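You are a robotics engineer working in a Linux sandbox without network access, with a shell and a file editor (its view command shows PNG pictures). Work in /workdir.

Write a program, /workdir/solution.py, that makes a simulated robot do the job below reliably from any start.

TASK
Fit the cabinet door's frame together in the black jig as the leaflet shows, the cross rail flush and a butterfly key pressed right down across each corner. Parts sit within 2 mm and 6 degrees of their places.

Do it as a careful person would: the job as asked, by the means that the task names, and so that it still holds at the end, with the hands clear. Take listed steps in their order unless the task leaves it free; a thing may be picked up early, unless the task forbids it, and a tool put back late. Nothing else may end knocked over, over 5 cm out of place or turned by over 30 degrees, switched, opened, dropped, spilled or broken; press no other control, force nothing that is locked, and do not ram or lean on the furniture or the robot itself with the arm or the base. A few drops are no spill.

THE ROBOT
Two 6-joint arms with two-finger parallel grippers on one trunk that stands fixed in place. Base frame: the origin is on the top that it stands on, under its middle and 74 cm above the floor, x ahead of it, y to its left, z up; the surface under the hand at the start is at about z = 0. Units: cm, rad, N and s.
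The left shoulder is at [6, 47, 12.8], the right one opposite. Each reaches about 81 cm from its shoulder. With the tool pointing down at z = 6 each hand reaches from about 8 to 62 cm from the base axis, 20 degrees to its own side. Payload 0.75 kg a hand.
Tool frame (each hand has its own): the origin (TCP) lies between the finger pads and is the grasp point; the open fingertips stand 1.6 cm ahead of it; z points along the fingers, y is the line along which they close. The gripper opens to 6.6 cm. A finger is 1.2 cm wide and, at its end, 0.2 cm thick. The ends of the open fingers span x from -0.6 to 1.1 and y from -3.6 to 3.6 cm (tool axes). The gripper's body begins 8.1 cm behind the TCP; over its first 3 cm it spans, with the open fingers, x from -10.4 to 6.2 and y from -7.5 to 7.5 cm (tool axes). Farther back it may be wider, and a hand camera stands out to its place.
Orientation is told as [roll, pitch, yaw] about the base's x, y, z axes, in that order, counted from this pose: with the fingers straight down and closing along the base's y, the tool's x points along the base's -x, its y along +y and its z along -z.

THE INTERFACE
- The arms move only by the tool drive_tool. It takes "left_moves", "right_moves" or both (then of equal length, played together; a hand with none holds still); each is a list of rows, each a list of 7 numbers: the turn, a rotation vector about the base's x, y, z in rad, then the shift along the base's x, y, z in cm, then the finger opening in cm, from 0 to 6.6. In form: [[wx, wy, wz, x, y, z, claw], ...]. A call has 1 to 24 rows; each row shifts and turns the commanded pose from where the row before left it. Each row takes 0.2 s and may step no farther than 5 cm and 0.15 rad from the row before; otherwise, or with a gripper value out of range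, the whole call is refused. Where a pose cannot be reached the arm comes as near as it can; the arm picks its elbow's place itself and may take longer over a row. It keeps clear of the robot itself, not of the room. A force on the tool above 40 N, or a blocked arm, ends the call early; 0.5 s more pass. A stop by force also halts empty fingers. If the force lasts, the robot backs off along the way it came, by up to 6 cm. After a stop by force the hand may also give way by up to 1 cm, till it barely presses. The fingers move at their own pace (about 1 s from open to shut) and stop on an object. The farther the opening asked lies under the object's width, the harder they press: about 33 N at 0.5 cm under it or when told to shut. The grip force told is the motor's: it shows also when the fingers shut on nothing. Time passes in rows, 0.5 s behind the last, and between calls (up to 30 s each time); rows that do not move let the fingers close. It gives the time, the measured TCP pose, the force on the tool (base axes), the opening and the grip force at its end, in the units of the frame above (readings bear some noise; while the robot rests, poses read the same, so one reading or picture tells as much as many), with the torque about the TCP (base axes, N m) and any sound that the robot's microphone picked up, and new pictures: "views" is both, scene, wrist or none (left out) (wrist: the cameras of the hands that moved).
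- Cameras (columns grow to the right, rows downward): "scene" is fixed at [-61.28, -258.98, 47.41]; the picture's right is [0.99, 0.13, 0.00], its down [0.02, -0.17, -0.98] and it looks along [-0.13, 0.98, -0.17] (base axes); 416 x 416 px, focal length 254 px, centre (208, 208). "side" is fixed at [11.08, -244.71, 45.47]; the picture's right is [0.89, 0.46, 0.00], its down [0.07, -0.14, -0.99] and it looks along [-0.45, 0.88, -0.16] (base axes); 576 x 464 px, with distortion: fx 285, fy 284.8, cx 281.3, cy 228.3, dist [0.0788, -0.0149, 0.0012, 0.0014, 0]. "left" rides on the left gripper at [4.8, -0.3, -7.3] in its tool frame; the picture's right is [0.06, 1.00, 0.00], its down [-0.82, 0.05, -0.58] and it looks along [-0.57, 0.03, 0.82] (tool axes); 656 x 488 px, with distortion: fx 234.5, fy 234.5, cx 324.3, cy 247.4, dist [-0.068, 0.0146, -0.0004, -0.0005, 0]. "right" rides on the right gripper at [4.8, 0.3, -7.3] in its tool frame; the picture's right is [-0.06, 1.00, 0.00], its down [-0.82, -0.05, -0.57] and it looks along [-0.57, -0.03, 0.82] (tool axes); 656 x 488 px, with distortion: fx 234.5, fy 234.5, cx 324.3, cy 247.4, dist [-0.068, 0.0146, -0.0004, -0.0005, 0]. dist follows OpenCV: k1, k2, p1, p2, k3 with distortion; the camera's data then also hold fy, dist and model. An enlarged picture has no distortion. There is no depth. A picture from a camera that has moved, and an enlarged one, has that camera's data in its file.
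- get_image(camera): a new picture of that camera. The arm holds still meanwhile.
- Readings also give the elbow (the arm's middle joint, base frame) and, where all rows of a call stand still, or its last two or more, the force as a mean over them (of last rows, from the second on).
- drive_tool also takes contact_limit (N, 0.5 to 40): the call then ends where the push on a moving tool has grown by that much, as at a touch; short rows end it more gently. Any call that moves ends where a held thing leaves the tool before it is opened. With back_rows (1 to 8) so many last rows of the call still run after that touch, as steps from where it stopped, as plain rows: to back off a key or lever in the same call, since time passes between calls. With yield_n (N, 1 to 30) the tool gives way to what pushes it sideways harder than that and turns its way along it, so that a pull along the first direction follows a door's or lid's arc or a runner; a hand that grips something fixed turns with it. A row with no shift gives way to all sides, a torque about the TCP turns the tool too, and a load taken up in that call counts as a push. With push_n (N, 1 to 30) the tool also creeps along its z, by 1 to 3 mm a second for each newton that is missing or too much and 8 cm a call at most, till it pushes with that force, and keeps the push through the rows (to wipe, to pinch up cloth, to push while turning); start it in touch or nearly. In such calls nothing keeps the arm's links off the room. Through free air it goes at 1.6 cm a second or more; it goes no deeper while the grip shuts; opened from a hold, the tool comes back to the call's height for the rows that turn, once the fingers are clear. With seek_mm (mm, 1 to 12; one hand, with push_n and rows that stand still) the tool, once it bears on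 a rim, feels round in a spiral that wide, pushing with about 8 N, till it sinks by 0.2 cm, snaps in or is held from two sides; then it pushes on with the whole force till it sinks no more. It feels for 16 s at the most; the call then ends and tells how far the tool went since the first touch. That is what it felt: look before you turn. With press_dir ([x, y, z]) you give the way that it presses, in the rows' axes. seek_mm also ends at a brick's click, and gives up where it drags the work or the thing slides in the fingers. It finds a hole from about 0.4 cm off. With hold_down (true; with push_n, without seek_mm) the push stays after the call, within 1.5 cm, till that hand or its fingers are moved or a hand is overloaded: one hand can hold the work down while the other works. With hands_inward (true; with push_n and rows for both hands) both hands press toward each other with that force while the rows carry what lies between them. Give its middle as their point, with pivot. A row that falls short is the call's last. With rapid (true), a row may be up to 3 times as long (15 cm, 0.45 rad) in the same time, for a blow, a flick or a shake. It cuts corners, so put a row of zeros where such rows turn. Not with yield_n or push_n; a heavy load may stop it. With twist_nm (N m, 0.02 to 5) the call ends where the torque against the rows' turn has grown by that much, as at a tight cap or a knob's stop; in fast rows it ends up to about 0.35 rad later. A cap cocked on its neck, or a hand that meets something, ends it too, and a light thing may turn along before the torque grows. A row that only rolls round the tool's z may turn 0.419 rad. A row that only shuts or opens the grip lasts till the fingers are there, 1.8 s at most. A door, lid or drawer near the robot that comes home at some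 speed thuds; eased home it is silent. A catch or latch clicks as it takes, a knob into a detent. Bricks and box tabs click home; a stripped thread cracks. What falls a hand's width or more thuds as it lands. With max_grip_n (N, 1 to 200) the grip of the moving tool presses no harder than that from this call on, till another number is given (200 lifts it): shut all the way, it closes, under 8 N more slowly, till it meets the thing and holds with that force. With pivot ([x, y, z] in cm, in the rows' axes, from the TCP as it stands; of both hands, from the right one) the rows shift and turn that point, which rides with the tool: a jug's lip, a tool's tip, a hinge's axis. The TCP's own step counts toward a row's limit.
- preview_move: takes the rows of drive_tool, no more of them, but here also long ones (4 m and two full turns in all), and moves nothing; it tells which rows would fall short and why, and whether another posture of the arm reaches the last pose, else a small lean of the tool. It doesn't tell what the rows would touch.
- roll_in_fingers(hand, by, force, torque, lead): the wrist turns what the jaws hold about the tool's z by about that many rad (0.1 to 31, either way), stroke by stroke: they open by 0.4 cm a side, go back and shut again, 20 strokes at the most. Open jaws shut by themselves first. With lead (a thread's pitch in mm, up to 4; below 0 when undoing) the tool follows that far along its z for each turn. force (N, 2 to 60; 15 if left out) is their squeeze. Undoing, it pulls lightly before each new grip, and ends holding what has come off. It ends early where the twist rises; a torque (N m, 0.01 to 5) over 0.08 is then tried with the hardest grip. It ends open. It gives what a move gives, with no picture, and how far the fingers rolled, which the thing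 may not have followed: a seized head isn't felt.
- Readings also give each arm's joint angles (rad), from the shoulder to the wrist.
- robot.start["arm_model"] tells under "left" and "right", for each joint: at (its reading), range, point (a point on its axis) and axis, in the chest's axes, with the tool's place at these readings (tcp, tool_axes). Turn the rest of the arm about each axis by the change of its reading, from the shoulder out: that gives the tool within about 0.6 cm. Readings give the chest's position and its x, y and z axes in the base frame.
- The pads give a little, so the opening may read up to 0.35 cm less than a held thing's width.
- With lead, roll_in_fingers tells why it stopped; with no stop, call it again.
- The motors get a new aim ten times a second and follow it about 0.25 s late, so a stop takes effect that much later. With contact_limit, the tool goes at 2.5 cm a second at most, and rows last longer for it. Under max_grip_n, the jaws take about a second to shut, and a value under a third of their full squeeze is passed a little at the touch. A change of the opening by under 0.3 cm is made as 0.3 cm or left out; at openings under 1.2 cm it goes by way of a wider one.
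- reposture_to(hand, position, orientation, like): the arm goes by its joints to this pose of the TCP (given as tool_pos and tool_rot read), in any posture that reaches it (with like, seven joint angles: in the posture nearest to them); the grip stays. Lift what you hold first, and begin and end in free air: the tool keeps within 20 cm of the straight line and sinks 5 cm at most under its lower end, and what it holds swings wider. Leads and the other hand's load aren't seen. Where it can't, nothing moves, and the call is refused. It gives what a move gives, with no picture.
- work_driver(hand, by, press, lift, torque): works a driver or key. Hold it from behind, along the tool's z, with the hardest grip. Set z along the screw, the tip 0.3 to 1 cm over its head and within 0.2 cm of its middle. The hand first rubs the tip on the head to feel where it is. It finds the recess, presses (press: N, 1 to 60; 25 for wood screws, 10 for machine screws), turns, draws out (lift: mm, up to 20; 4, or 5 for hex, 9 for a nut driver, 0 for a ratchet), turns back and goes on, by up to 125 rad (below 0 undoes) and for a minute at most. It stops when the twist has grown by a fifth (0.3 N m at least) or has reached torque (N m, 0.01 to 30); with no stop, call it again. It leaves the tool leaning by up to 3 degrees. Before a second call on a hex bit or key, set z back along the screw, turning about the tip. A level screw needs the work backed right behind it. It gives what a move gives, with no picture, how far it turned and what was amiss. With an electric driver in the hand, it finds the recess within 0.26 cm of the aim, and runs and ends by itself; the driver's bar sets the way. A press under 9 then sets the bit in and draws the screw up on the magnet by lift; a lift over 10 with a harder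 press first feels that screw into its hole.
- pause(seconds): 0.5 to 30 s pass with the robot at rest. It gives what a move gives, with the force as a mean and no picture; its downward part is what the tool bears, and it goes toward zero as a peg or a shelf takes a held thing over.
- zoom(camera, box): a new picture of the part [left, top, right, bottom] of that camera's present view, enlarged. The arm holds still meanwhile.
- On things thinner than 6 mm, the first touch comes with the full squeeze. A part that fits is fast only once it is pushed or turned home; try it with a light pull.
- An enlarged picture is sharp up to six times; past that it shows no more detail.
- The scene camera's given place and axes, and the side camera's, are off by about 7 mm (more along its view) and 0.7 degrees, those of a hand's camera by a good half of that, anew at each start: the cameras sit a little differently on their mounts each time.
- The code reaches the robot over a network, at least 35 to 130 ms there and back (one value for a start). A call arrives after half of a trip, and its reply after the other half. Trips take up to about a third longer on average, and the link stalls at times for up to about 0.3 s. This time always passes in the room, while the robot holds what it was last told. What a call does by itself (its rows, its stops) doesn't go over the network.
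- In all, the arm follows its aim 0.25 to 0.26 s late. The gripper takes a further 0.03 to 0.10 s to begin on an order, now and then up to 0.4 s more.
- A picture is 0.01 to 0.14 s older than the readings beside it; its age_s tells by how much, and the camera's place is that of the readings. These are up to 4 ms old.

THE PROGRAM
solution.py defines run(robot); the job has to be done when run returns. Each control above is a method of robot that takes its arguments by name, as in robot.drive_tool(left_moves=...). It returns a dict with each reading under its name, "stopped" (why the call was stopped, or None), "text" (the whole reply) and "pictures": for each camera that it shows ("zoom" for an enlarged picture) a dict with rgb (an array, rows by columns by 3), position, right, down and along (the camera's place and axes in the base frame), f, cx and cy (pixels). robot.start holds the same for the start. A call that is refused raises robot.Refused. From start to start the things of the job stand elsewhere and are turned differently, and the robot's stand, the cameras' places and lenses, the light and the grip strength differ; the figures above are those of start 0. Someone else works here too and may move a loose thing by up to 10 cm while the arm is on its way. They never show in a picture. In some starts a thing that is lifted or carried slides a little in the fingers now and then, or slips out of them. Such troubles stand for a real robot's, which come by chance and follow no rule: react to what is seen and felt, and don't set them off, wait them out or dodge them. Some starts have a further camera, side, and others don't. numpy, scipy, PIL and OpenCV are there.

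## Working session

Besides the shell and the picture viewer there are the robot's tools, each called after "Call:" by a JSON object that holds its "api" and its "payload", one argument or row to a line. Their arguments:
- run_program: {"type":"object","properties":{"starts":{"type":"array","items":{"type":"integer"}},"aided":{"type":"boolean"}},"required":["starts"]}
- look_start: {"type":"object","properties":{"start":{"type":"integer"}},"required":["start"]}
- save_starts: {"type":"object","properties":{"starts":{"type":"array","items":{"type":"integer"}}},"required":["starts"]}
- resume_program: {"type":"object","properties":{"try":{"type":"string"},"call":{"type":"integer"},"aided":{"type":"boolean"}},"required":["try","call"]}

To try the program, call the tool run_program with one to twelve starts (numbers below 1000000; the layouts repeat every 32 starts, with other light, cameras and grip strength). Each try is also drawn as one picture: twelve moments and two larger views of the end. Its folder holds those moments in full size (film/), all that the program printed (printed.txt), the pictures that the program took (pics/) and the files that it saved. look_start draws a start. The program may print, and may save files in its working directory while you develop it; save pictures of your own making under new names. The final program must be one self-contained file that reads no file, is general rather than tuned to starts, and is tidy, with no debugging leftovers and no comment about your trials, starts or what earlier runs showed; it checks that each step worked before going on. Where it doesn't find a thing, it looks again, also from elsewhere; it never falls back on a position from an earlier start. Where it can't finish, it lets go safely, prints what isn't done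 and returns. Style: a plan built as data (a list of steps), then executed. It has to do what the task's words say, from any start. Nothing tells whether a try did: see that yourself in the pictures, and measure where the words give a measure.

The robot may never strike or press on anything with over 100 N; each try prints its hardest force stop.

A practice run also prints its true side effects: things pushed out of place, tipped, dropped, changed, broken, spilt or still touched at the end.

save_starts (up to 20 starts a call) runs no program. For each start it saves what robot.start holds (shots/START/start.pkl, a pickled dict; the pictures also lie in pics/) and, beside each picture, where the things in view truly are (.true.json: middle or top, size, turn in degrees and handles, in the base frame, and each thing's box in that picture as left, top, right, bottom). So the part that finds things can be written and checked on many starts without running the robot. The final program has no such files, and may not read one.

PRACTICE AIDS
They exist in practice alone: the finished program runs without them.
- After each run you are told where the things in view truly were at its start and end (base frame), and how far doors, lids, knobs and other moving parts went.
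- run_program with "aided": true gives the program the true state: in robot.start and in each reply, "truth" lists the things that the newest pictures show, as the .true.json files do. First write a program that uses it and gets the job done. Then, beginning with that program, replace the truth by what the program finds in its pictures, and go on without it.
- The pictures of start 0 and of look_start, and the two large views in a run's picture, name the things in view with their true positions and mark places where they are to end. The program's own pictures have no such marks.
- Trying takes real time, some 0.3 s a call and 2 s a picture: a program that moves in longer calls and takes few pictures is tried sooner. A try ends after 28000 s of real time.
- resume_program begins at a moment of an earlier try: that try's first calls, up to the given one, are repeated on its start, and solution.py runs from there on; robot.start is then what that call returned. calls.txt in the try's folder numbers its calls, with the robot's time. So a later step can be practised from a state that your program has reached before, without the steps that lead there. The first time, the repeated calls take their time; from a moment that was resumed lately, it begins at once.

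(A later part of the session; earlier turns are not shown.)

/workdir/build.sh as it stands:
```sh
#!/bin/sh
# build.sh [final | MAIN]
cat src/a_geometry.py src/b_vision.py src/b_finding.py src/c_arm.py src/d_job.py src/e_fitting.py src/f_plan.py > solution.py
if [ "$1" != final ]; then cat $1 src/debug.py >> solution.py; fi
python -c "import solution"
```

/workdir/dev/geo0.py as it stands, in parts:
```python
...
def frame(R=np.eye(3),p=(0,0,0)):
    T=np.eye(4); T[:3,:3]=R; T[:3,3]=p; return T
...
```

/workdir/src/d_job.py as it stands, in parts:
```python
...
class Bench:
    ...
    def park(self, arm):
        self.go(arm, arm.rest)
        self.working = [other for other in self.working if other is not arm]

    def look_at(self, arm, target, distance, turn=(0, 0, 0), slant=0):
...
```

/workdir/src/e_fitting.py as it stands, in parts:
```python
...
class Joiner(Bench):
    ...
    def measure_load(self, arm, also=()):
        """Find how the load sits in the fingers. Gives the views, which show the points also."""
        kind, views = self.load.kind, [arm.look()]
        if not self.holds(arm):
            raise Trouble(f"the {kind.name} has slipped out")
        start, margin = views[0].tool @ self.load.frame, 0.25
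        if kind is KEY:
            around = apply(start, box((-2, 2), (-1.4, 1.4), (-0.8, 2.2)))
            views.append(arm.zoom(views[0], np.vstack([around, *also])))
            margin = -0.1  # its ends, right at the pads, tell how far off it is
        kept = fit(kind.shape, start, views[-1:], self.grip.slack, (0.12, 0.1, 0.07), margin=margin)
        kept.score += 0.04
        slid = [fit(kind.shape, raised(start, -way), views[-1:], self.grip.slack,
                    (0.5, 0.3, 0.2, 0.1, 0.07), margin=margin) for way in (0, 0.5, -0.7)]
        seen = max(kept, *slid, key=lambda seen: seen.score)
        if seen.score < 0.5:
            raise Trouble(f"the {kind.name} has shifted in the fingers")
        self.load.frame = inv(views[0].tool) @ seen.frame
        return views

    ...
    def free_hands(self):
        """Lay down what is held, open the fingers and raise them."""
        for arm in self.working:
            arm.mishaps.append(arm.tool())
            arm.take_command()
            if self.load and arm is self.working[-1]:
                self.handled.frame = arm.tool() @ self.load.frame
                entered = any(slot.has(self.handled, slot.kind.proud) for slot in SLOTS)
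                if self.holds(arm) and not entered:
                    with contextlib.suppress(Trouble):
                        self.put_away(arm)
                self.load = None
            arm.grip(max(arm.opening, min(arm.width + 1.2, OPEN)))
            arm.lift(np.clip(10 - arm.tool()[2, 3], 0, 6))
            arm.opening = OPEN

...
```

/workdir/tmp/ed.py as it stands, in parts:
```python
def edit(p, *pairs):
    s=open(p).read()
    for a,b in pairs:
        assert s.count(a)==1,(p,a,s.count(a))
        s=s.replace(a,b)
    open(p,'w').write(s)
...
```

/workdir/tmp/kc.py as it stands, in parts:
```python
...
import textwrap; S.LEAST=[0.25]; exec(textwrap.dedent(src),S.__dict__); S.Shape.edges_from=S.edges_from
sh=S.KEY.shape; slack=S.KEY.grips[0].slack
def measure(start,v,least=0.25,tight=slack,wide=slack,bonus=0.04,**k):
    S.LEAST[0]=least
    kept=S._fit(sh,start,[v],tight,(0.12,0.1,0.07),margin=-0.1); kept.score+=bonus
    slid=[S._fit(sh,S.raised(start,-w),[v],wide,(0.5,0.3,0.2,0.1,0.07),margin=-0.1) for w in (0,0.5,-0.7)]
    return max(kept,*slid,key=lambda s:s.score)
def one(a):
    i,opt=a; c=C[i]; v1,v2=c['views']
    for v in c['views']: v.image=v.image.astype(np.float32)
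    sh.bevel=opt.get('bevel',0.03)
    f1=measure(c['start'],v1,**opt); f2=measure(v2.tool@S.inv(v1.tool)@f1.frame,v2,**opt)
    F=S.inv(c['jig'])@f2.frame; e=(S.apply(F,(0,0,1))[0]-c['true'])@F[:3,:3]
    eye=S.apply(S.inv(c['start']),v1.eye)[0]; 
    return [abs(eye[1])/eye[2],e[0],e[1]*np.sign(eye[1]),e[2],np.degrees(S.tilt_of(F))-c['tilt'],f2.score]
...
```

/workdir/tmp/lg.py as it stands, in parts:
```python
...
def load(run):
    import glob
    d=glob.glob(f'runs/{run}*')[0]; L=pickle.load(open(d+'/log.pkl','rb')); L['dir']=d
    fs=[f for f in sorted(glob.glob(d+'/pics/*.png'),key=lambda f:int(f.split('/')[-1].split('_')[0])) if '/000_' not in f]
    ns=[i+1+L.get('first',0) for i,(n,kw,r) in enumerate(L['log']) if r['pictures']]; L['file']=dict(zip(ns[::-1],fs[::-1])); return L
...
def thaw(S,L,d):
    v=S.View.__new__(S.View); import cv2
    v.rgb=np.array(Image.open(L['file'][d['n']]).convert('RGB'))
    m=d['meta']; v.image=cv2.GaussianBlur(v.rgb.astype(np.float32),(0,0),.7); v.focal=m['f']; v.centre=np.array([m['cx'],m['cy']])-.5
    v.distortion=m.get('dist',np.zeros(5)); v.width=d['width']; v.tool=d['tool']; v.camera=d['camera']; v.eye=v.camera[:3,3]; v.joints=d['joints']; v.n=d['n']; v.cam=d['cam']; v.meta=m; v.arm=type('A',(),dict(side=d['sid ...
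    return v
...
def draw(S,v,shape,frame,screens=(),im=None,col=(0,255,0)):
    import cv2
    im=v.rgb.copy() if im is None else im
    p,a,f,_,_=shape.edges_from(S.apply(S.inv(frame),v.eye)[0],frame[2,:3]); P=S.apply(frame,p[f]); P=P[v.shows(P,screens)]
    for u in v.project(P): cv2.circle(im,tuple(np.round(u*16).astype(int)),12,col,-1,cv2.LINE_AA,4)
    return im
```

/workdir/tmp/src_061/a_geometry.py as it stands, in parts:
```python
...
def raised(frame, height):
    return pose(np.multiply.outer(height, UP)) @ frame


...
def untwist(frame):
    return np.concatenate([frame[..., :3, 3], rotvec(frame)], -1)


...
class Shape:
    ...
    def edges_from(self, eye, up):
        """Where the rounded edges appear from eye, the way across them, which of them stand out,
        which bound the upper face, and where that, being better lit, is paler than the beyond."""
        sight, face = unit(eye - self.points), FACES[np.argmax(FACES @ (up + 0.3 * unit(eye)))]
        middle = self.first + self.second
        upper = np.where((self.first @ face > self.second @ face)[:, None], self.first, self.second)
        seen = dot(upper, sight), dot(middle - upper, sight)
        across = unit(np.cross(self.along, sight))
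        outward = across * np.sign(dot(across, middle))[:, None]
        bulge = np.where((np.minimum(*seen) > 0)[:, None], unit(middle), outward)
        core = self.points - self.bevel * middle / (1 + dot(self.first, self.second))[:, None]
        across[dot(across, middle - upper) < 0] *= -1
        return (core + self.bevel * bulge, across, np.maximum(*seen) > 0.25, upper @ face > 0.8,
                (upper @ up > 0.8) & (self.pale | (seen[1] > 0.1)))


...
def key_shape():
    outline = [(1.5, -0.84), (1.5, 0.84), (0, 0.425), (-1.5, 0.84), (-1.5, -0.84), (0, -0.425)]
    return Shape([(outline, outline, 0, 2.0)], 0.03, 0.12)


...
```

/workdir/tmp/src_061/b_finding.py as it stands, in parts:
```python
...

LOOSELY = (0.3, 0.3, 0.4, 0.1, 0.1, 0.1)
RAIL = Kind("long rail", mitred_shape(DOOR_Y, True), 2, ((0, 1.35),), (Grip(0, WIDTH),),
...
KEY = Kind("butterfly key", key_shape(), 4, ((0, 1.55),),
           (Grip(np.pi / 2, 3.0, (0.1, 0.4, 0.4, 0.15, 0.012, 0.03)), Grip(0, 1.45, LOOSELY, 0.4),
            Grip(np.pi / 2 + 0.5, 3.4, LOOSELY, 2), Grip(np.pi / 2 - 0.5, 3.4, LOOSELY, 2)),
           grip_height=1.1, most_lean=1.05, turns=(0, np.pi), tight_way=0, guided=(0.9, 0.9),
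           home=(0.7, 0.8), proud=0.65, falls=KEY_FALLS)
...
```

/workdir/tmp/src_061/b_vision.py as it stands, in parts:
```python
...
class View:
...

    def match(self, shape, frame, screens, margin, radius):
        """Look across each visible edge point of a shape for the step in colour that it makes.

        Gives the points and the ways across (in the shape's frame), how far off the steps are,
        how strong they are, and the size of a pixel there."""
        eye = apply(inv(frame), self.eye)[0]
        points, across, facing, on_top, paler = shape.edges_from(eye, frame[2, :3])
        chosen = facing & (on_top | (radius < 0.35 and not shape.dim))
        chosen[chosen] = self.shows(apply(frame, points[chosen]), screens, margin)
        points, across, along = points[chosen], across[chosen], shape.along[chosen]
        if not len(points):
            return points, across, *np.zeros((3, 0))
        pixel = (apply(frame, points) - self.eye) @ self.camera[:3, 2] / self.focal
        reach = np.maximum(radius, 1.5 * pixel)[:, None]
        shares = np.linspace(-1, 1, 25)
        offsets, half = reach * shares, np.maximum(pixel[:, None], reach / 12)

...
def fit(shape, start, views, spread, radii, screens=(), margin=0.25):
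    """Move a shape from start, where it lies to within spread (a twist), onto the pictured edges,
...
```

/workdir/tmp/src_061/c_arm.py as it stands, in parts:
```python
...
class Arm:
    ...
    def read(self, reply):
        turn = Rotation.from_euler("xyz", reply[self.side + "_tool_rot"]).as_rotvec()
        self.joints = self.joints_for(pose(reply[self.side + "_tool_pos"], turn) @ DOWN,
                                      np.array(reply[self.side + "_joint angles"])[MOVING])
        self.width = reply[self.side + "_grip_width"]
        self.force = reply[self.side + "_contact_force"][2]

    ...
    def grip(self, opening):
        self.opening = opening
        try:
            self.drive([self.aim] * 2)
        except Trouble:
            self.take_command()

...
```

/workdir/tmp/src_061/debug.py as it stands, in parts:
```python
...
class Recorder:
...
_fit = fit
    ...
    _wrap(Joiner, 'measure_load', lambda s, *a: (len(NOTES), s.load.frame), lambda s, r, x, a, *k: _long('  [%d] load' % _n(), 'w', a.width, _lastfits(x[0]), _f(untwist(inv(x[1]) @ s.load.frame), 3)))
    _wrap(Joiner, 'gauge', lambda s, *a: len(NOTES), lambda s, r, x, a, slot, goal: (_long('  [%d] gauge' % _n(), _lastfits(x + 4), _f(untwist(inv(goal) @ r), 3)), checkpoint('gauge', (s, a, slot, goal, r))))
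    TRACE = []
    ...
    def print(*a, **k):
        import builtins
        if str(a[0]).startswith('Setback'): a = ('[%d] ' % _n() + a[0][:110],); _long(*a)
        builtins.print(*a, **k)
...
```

```bash
cd /workdir && rm tmp/cb.pkl && cat > tmp/e8.py <<'EOF'
import sys; sys.path.insert(0, 'tmp')
from ed import *
edit('src/a_geometry.py',
('''        """Where the rounded edges appear from eye, the way across them, which of them stand out,
        which bound the upper face, and where that, being better lit, is paler than the beyond."""''',
 '''        """Where the rounded edges appear from eye, the way across them, how far they face it,
        which bound the upper face, and where that, being better lit, is paler than the beyond."""'''),
('across, np.maximum(*seen) > 0.25, upper', 'across, np.maximum(*seen), upper'),
('0, 2.0)], 0.03, 0.12)', '0, 2.0)], 0.06, 0.12)'))
edit('src/b_vision.py' if 'def match' in open('src/b_vision.py').read() else 'src/a_geometry.py',
('''        chosen = facing & (on_top | (radius < 0.35 and not shape.dim))
''', '''        chosen = facing > np.clip(100 / self.focal, 0.12, 0.25)
        chosen &= on_top | (radius < 0.35 and not shape.dim)
'''))
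edit('src/b_finding.py', ('(0.1, 0.4, 0.4, 0.15, 0.012, 0.03)', '(0.1, 0.4, 0.4, 0.02, 0.012, 0.03)'))
edit('src/e_fitting.py',
('''        kept = fit(kind.shape, start, views[-1:], self.grip.slack, (0.12, 0.1, 0.07), margin=margin)
        kept.score += 0.04
        slid = [fit(kind.shape, raised(start, -way), views[-1:], self.grip.slack,
                    (0.5, 0.3, 0.2, 0.1, 0.07), margin=margin) for way in (0, 0.5, -0.7)]
        seen = max(kept, *slid, key=lambda seen: seen.score)
''', '''        seen = fit(kind.shape, start, views[-1:], self.grip.slack, (0.12, 0.1, 0.07), margin=margin)
        for slack, lead in ((self.grip.slack, 0.04), (np.multiply(self.grip.slack, 4), 0.15)):
            slid = max((fit(kind.shape, raised(start, -way), views[-1:], slack,
                            (0.5, 0.3, 0.2, 0.1, 0.07), margin=margin) for way in (0, 0.5, -0.7)),
                       key=lambda slid: slid.score)
            if slid.score > seen.score + lead:
                seen = slid
'''),
('''        for arm in self.working:
            self.park(arm)
''', '''        """End with one arm at rest and the other hand high above the frame."""
        self.look_at(self.working[0], (-1, 0, 1), 29)
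'''))
EOF
python tmp/e8.py && ./build.sh && sed -i 's/_lastfits(x + 4)/_lastfits(x + 7)/' src/debug.py && ./build.sh && grep -n "edges_from" tmp/*.py | cut -c1-80
```

```text
tmp/e50.py:39:    def edges_from(self, eye, up):
tmp/e50.py:71:('''        points, across, facing, paler = shape.edges_from(apply
tmp/e50.py:74:        points, across, facing, on_top, paler = shape.edges_from(e
tmp/e50.py:78:edit('tmp/lg.py',('p,a,f,_=shape.edges_from(S.apply(S.inv(frame),v
tmp/kc.py:5:src=inspect.getsource(S.Shape.edges_from).replace('> 0.25','> LEAST[
tmp/kc.py:6:import textwrap; S.LEAST=[0.25]; exec(textwrap.dedent(src),S.__dict_
tmp/lg.py:32:    p,a,f,_,_=shape.edges_from(S.apply(S.inv(frame),v.eye)[0],frame
tmp/t6.py:17:            pts,a,f,_=p.kind.shape.edges_from(S.apply(S.inv(p.frame
tmp/z1.py:10:            p,a,f,_=S.SIDE.shape.edges_from(S.apply(S.inv(fr),v.eye
```

```bash
cd /workdir && export OMP_NUM_THREADS=1 OPENBLAS_NUM_THREADS=1; sed -i 's/P=S.apply(frame,p\[f\])/P=S.apply(frame,p[f>.25])/' tmp/lg.py && python - <<'EOF'
s=open('tmp/kc.py').read()
a=s.index('src=inspect'); b=s.index('def one')
s=s[:a]+'''sh=S.KEY.shape; slack=S.KEY.grips[0].slack
def measure(start,v,k=4,lead2=0.15,slack=slack,sh=sh,margin=-0.1,**kw):
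    seen=S._fit(sh,start,[v],slack,(0.12,0.1,0.07),margin=margin)
    for sl,lead in ((slack,0.04),(np.multiply(slack,k),lead2)):
        slid=max((S._fit(sh,S.raised(start,-w),[v],sl,(0.5,0.3,0.2,0.1,0.07),margin=margin) for w in (0,0.5,-0.7)),key=lambda s:s.score)
        if slid.score>seen.score+lead: seen=slid
    return seen
'''+s[b:].replace("    sh.bevel=opt.get('bevel',0.03)\n",'')
open('tmp/kc.py','w').write(s)
EOF
python tmp/kc.py show=1 k=8
python - <<'EOF'
import sys; sys.path[:0]=['tmp']
from kc import *
import glob,re
# every load measurement with a low score or a big change, replayed
for f in sorted(glob.glob('runs/05[4-9]*/long.txt')+glob.glob('runs/06[0-3]*/long.txt')):
    T=open(f).read(); run=f[5:-9]
    calls=[int(m.group(1)) for m in re.finditer(r'\[(\d+)\] Setback.*shifted in the',T)]
    for m in re.finditer(r'\[(\d+)\] load w \S+ (.*)',T):
        d=[float(x) for x in m.group(2).split()[-6:]]
        if max(map(abs,d[3:]))>.17: calls.append(int(m.group(1)))
    if not calls: continue
    L=load(run)
    for c in calls:
        N=[n for n in L['notes'] if n[3][0]['n']==c and len(n[5])in(3,5) and n[5][-1]==0.07]
        if not N: continue
        n=N[0]; kind=getattr(S,n[1]); v=thaw(S,L,n[3][0]); old=max(N,key=lambda n:n[8])
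        sl=n[4] if n[4][0]!=0.1 else slack
        out=[measure(n[2],v,k=k,slack=sl,sh=kind.shape,margin=-0.1 if kind is S.KEY else .25) for k in (4,8)]
        print(run,c,n[1],'old %.2f'%old[8],S.untwist(S.inv(n[2])@old[7]).round(2),*('| %.2f %s'%(o.score,S.untwist(S.inv(n[2])@o.frame).round(2)) for o in out))
EOF
```

```text
{'show': 1}
  view 0.00 n  12  mean [ 0.01 -0.01  0.07 -1.18  0.89] rms [0.05 0.06 0.17 2.58] max [0.12 0.1  0.28 8.55]
  view 0.12 n   6  mean [-0.03 -0.03 -0.09  0.38  0.95] rms [0.05 0.06 0.16 0.89] max [0.06 0.14 0.36 1.28]
  view 0.22 n  22  mean [-0.01  0.01 -0.    0.06  0.94] rms [0.04 0.04 0.05 0.54] max [0.1  0.09 0.1  0.89]
  view 0.36 n 124  mean [ 0.   -0.01 -0.01 -0.16  0.9 ] rms [0.04 0.06 0.06 0.65] max [0.11 0.28 0.22 1.76]
     056_start31 673 [ 0.13 -0.06 -0.14 -0.36 -0.79  0.9 ] 2
     059_start142 616 [ 0.02  0.05 -0.1  -0.07 -8.55  0.95] 12
{'k': 8}
  view 0.00 n  12  mean [ 0.01 -0.01  0.07 -1.18  0.88] rms [0.06 0.06 0.17 2.58] max [0.14 0.1  0.28 8.55]
  view 0.12 n   6  mean [-0.03 -0.03 -0.09  0.38  0.95] rms [0.05 0.06 0.16 0.89] max [0.06 0.14 0.36 1.28]
  view 0.22 n  22  mean [-0.01  0.01 -0.    0.06  0.94] rms [0.04 0.04 0.05 0.54] max [0.1  0.09 0.1  0.89]
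  view 0.36 n 124  mean [ 0.   -0.01 -0.01 -0.16  0.9 ] rms [0.04 0.06 0.06 0.65] max [0.11 0.28 0.22 1.76]
055_start3 539 CROSS old 0.78 [-0.75  0.1   0.51 -0.25 -0.09  0.01] | 0.78 [-0.75  0.1   0.51 -0.25 -0.09  0.01] | 0.78 [-0.75  0.1   0.51 -0.25 -0.09  0.01]
057_start64 260 SIDE old 0.87 [ 0.21  0.    0.08 -0.   -0.28  0.  ] | 0.87 [ 0.21  0.    0.08 -0.   -0.28  0.  ] | 0.87 [ 0.21  0.    0.08 -0.   -0.28  0.  ]
063_start160 261 SIDE old 0.45 [ 0.39  0.02 -0.71  0.   -0.23 -0.02] | 0.62 [-1.65  0.13 -0.7  -0.   -0.38  0.01] | 0.45 [ 0.39  0.02 -0.71  0.   -0.23 -0.02]
063_start166 742 KEY old 0.84 [-0.04 -0.82  0.23 -0.4   0.01  0.02] | 0.58 [-0.06 -0.36 -0.16 -0.01 -0.    0.  ] | 0.90 [-0.07 -0.73  0.25 -0.41  0.02 -0.01]
```

```bash
cd /workdir && export OMP_NUM_THREADS=1 OPENBLAS_NUM_THREADS=1; python - <<'EOF'
import sys; sys.path.insert(0, 'tmp')
from ed import *
edit('src/b_finding.py', ('LOOSELY = (0.3, 0.3, 0.4, 0.1, 0.1, 0.1)', 'LOOSELY = (0.3, 0.4, 0.4, 0.15, 0.15, 0.1)'))
edit('src/e_fitting.py', ('(np.multiply(self.grip.slack, 4), 0.15)', '(LOOSELY, 0.15)'))
edit('tmp/kc.py', ('np.multiply(slack,k)', 'S.LOOSELY'))
EOF
./build.sh; python tmp/kc.py show=1
python - <<'EOF'
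import sys; sys.path[:0]=['tmp']
from kc import *
import glob,re
tot=0
for f in sorted(glob.glob('runs/055_start3/long.txt')+glob.glob('runs/057_start64/long.txt')+glob.glob('runs/06[0-3]*/long.txt')):
    run=f[5:-9]; L=load(run); N=L['notes']
    for i,n in enumerate(N):
        if n[5]!=(0.12,0.1,0.07) or n[3][0]['n'] not in L['file']: continue
        kind=getattr(S,n[1]); v=thaw(S,L,n[3][0]); old=max(N[i:i+4],key=lambda m:m[8]+.04*(m is n))
        sl=n[4] if n[4][0]!=0.1 else slack
        o=measure(n[2],v,slack=sl,sh=kind.shape,margin=-0.1 if kind is S.KEY else .25); tot+=1
        d=S.untwist(S.inv(old[7])@o.frame)
        if abs(d[:3]).max()>.25 or abs(d[3:]).max()>.06 or o.score<.6: print(run,n[3][0]['n'],n[1],'old %.2f'%old[8],S.untwist(S.inv(n[2])@old[7]).round(2),'| %.2f %s'%(o.score,S.untwist(S.inv(n[2])@o.frame).round(2)))
print(tot)
EOF
```

```text
{'show': 1}
  view 0.00 n  12  mean [-0.01 -0.01  0.08 -0.69  0.89] rms [0.08 0.06 0.17 2.86] max [0.16 0.1  0.28 8.55]
  view 0.12 n   6  mean [-0.03 -0.03 -0.09  0.38  0.95] rms [0.05 0.06 0.16 0.89] max [0.06 0.14 0.36 1.28]
  view 0.22 n  22  mean [-0.01  0.01 -0.    0.06  0.94] rms [0.04 0.04 0.05 0.54] max [0.1  0.09 0.1  0.89]
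  view 0.36 n 124  mean [ 0.   -0.01 -0.01 -0.16  0.9 ] rms [0.04 0.06 0.06 0.65] max [0.11 0.28 0.22 1.76]
     056_start31 673 [ 0.13 -0.06 -0.14 -0.36 -0.79  0.9 ] 2
     059_start142 616 [ 0.02  0.05 -0.1  -0.07 -8.55  0.95] 12
     063_start162 527 [ 0.02 -0.13  0.05  0.09  3.55  0.89] 2
062_start31 606 KEY old 0.96 [-0.09 -0.08 -0.07 -0.04 -0.02  0.  ] | 0.75 [-0.17  0.04 -0.13 -0.03  0.02  0.09]
062_start31 609 KEY old 1.00 [ 0.03 -0.03 -0.02 -0.01  0.01 -0.  ] | 0.70 [-0.1   0.11 -0.11  0.01  0.08  0.09]
062_start31 790 KEY old 1.00 [ 0.01 -0.01  0.34 -0.04  0.   -0.  ] | 0.93 [ 0.    0.    0.04 -0.    0.   -0.  ]
063_start160 261 SIDE old 0.45 [ 0.39  0.02 -0.71  0.   -0.23 -0.02] | 0.45 [ 0.39  0.02 -0.71  0.   -0.23 -0.02]
063_start160 609 KEY old 1.00 [ 0.03 -0.39 -0.23 -0.08  0.    0.  ] | 0.89 [ 0.04 -0.16 -0.    0.   -0.    0.  ]
063_start160 612 KEY old 1.00 [ 0.    0.02 -0.12  0.01 -0.    0.  ] | 0.87 [ 0.02  0.18  0.18  0.06 -0.    0.  ]
063_start162 524 KEY old 0.80 [-0.04 -0.05  0.11 -0.05 -0.    0.01] | 0.94 [-0.26  0.02  0.16 -0.01  0.09 -0.  ]
063_start165 530 KEY old 0.87 [-0.01 -0.21 -0.05 -0.13  0.    0.  ] | 0.93 [-0.21  0.02  0.06 -0.01  0.11  0.01]
063_start165 533 KEY old 0.97 [-0.01  0.33  0.03  0.16  0.    0.  ] | 0.86 [ 0.01  0.    0.25  0.01  0.   -0.  ]
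063_start165 694 KEY old 0.90 [ 0.01  0.06  0.2   0.06 -0.    0.  ] | 0.79 [-0.03 -0.05  0.01  0.   -0.   -0.  ]
063_start165 697 KEY old 0.96 [-0.   -0.28 -0.03 -0.15 -0.    0.  ] | 0.77 [ 0.01  0.01  0.08 -0.01 -0.   -0.  ]
063_start166 600 KEY old 0.89 [-0.05  0.16  0.27  0.07 -0.    0.01] | 0.94 [-0.05  0.03  0.26 -0.   -0.    0.01]
063_start166 603 KEY old 0.97 [-0.01 -0.28 -0.12 -0.14 -0.    0.  ] | 0.91 [ 0.02  0.16 -0.08  0.09 -0.02  0.  ]
063_start167 520 KEY old 0.99 [-0.02 -0.18 -0.27 -0.04 -0.    0.  ] | 0.98 [ 0.01  0.03  0.05  0.01 -0.    0.  ]
063_start168 740 KEY old 0.99 [ 0.04  0.04 -0.07 -0.   -0.06 -0.04] | 0.97 [-0.1   0.05 -0.06 -0.01  0.02 -0.05]
063_start169 580 KEY old 0.94 [-0.    0.15  0.05  0.09 -0.    0.  ] | 0.97 [-0.05 -0.01  0.01  0.    0.    0.  ]
393
```

```bash
cd /workdir && export OMP_NUM_THREADS=1 OPENBLAS_NUM_THREADS=1; python - <<'EOF'
import sys; sys.path.insert(0, 'tmp')
from ed import *
edit('src/b_finding.py', ('LOOSELY = (0.3, 0.4, 0.4, 0.15, 0.15, 0.1)', 'LOOSELY = (0.3, 0.3, 0.4, 0.1, 0.1, 0.1)'))
edit('src/a_geometry.py', ('0, 2.0)], 0.06, 0.12)', '0, 2.0)], 0.05, 0.12)'))
edit('src/e_fitting.py', ('''        for slack, lead in ((self.grip.slack, 0.04), (LOOSELY, 0.15)):
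''', '''        swivel = np.r_[0, 0, 0, 0.15 * abs(self.load.frame[1, :3])]  # between the pads
        for slack, lead in ((self.grip.slack, 0.04), (self.grip.slack + swivel, 0.15)):
'''))
edit('tmp/kc.py', ('S.LOOSELY', 'slack+np.r_[0,0,0,.15*abs((S.inv(v.tool)@start)[1,:3])]'))
EOF
./build.sh; python tmp/kc.py show=1
cat > tmp/kd.py <<'EOF'
import sys; sys.path[:0]=['tmp']
from kc import *
import glob,re
tot=0
for f in sorted(glob.glob('runs/055_start3/long.txt')+glob.glob('runs/057_start64/long.txt')+glob.glob('runs/06[0-3]*/long.txt')):
    run=f[5:-9]; L=load(run); N=L['notes']
    for i,n in enumerate(N):
        if n[5]!=(0.12,0.1,0.07) or n[3][0]['n'] not in L['file']: continue
        kind=getattr(S,n[1]); v=thaw(S,L,n[3][0]); old=max(N[i:i+4],key=lambda m:m[8]+.04*(m is n))
        sl=n[4] if n[4][0]!=0.1 else slack
        o=measure(n[2],v,slack=sl,sh=kind.shape,margin=-0.1 if kind is S.KEY else .25); tot+=1
        d=S.untwist(S.inv(old[7])@o.frame)
        if abs(d[:3]).max()>.25 or abs(d[3:]).max()>.06 or o.score<.7 and kind is S.KEY: print(run,n[3][0]['n'],n[1],'old %.2f'%old[8],S.untwist(S.inv(n[2])@old[7]).round(2),'| %.2f %s'%(o.score,S.untwist(S.inv(n[2])@o.frame).round(2)))
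print(tot)
EOF
python tmp/kd.py
```

```text
{'show': 1}
  view 0.00 n  12  mean [ 0.01 -0.    0.1  -1.18  0.87] rms [0.05 0.06 0.18 2.57] max [0.12 0.09 0.27 8.51]
  view 0.12 n   6  mean [-0.04 -0.04 -0.12  0.46  0.95] rms [0.05 0.06 0.17 0.91] max [0.07 0.14 0.37 1.33]
  view 0.22 n  22  mean [-0.01  0.   -0.04  0.11  0.94] rms [0.04 0.04 0.07 0.58] max [0.11 0.1  0.15 0.94]
  view 0.36 n 124  mean [ 0.   -0.03 -0.04 -0.15  0.9 ] rms [0.04 0.07 0.07 0.65] max [0.11 0.3  0.24 1.78]
     056_start31 673 [ 0.13 -0.06 -0.14 -0.37 -0.66  0.9 ] 2
     059_start142 616 [ 0.02  0.02 -0.07  0.16 -8.51  0.72] 12
057_start64 487 KEY old 0.72 [ 0.02 -0.31  0.12 -0.02  0.   -0.  ] | 0.70 [ 0.02 -0.29  0.13 -0.   -0.   -0.  ]
062_start31 606 KEY old 0.96 [-0.09 -0.08 -0.07 -0.04 -0.02  0.  ] | 0.76 [-0.15  0.04 -0.13 -0.03  0.02  0.09]
062_start31 609 KEY old 1.00 [ 0.03 -0.03 -0.02 -0.01  0.01 -0.  ] | 0.69 [-0.06  0.11 -0.13  0.01  0.08  0.09]
062_start31 790 KEY old 1.00 [ 0.01 -0.01  0.34 -0.04  0.   -0.  ] | 0.93 [ 0.    0.    0.03 -0.    0.   -0.  ]
063_start160 609 KEY old 1.00 [ 0.03 -0.39 -0.23 -0.08  0.    0.  ] | 0.91 [ 0.04 -0.18 -0.09  0.01  0.    0.  ]
063_start160 612 KEY old 1.00 [ 0.    0.02 -0.12  0.01 -0.    0.  ] | 0.86 [ 0.01  0.17  0.17  0.06 -0.    0.  ]
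063_start165 530 KEY old 0.87 [-0.01 -0.21 -0.05 -0.13  0.    0.  ] | 0.77 [-0.01  0.04 -0.03 -0.    0.    0.01]
063_start165 533 KEY old 0.97 [-0.01  0.33  0.03  0.16  0.    0.  ] | 0.89 [ 0.01  0.    0.24  0.01  0.   -0.  ]
063_start165 694 KEY old 0.90 [ 0.01  0.06  0.2   0.06 -0.    0.  ] | 0.80 [-0.03 -0.05  0.01  0.   -0.   -0.  ]
063_start165 697 KEY old 0.96 [-0.   -0.28 -0.03 -0.15 -0.    0.  ] | 0.79 [ 0.01  0.01  0.07 -0.01 -0.   -0.  ]
063_start166 600 KEY old 0.89 [-0.05  0.16  0.27  0.07 -0.    0.01] | 0.94 [-0.05  0.03  0.25 -0.   -0.    0.01]
063_start167 520 KEY old 0.99 [-0.02 -0.18 -0.27 -0.04 -0.    0.  ] | 0.98 [ 0.01  0.02  0.03  0.01 -0.    0.  ]
063_start168 740 KEY old 0.99 [ 0.04  0.04 -0.07 -0.   -0.06 -0.04] | 0.94 [-0.07  0.04 -0.07 -0.01  0.   -0.05]
063_start169 580 KEY old 0.94 [-0.    0.15  0.05  0.09 -0.    0.  ] | 0.95 [-0.05 -0.01 -0.01  0.    0.    0.  ]
393
```

```bash
cd /workdir && rm tmp/kb.pkl; ./build.sh && awk 'length>100' src/[a-f]_*.py | head
```

```text
(no output)
```

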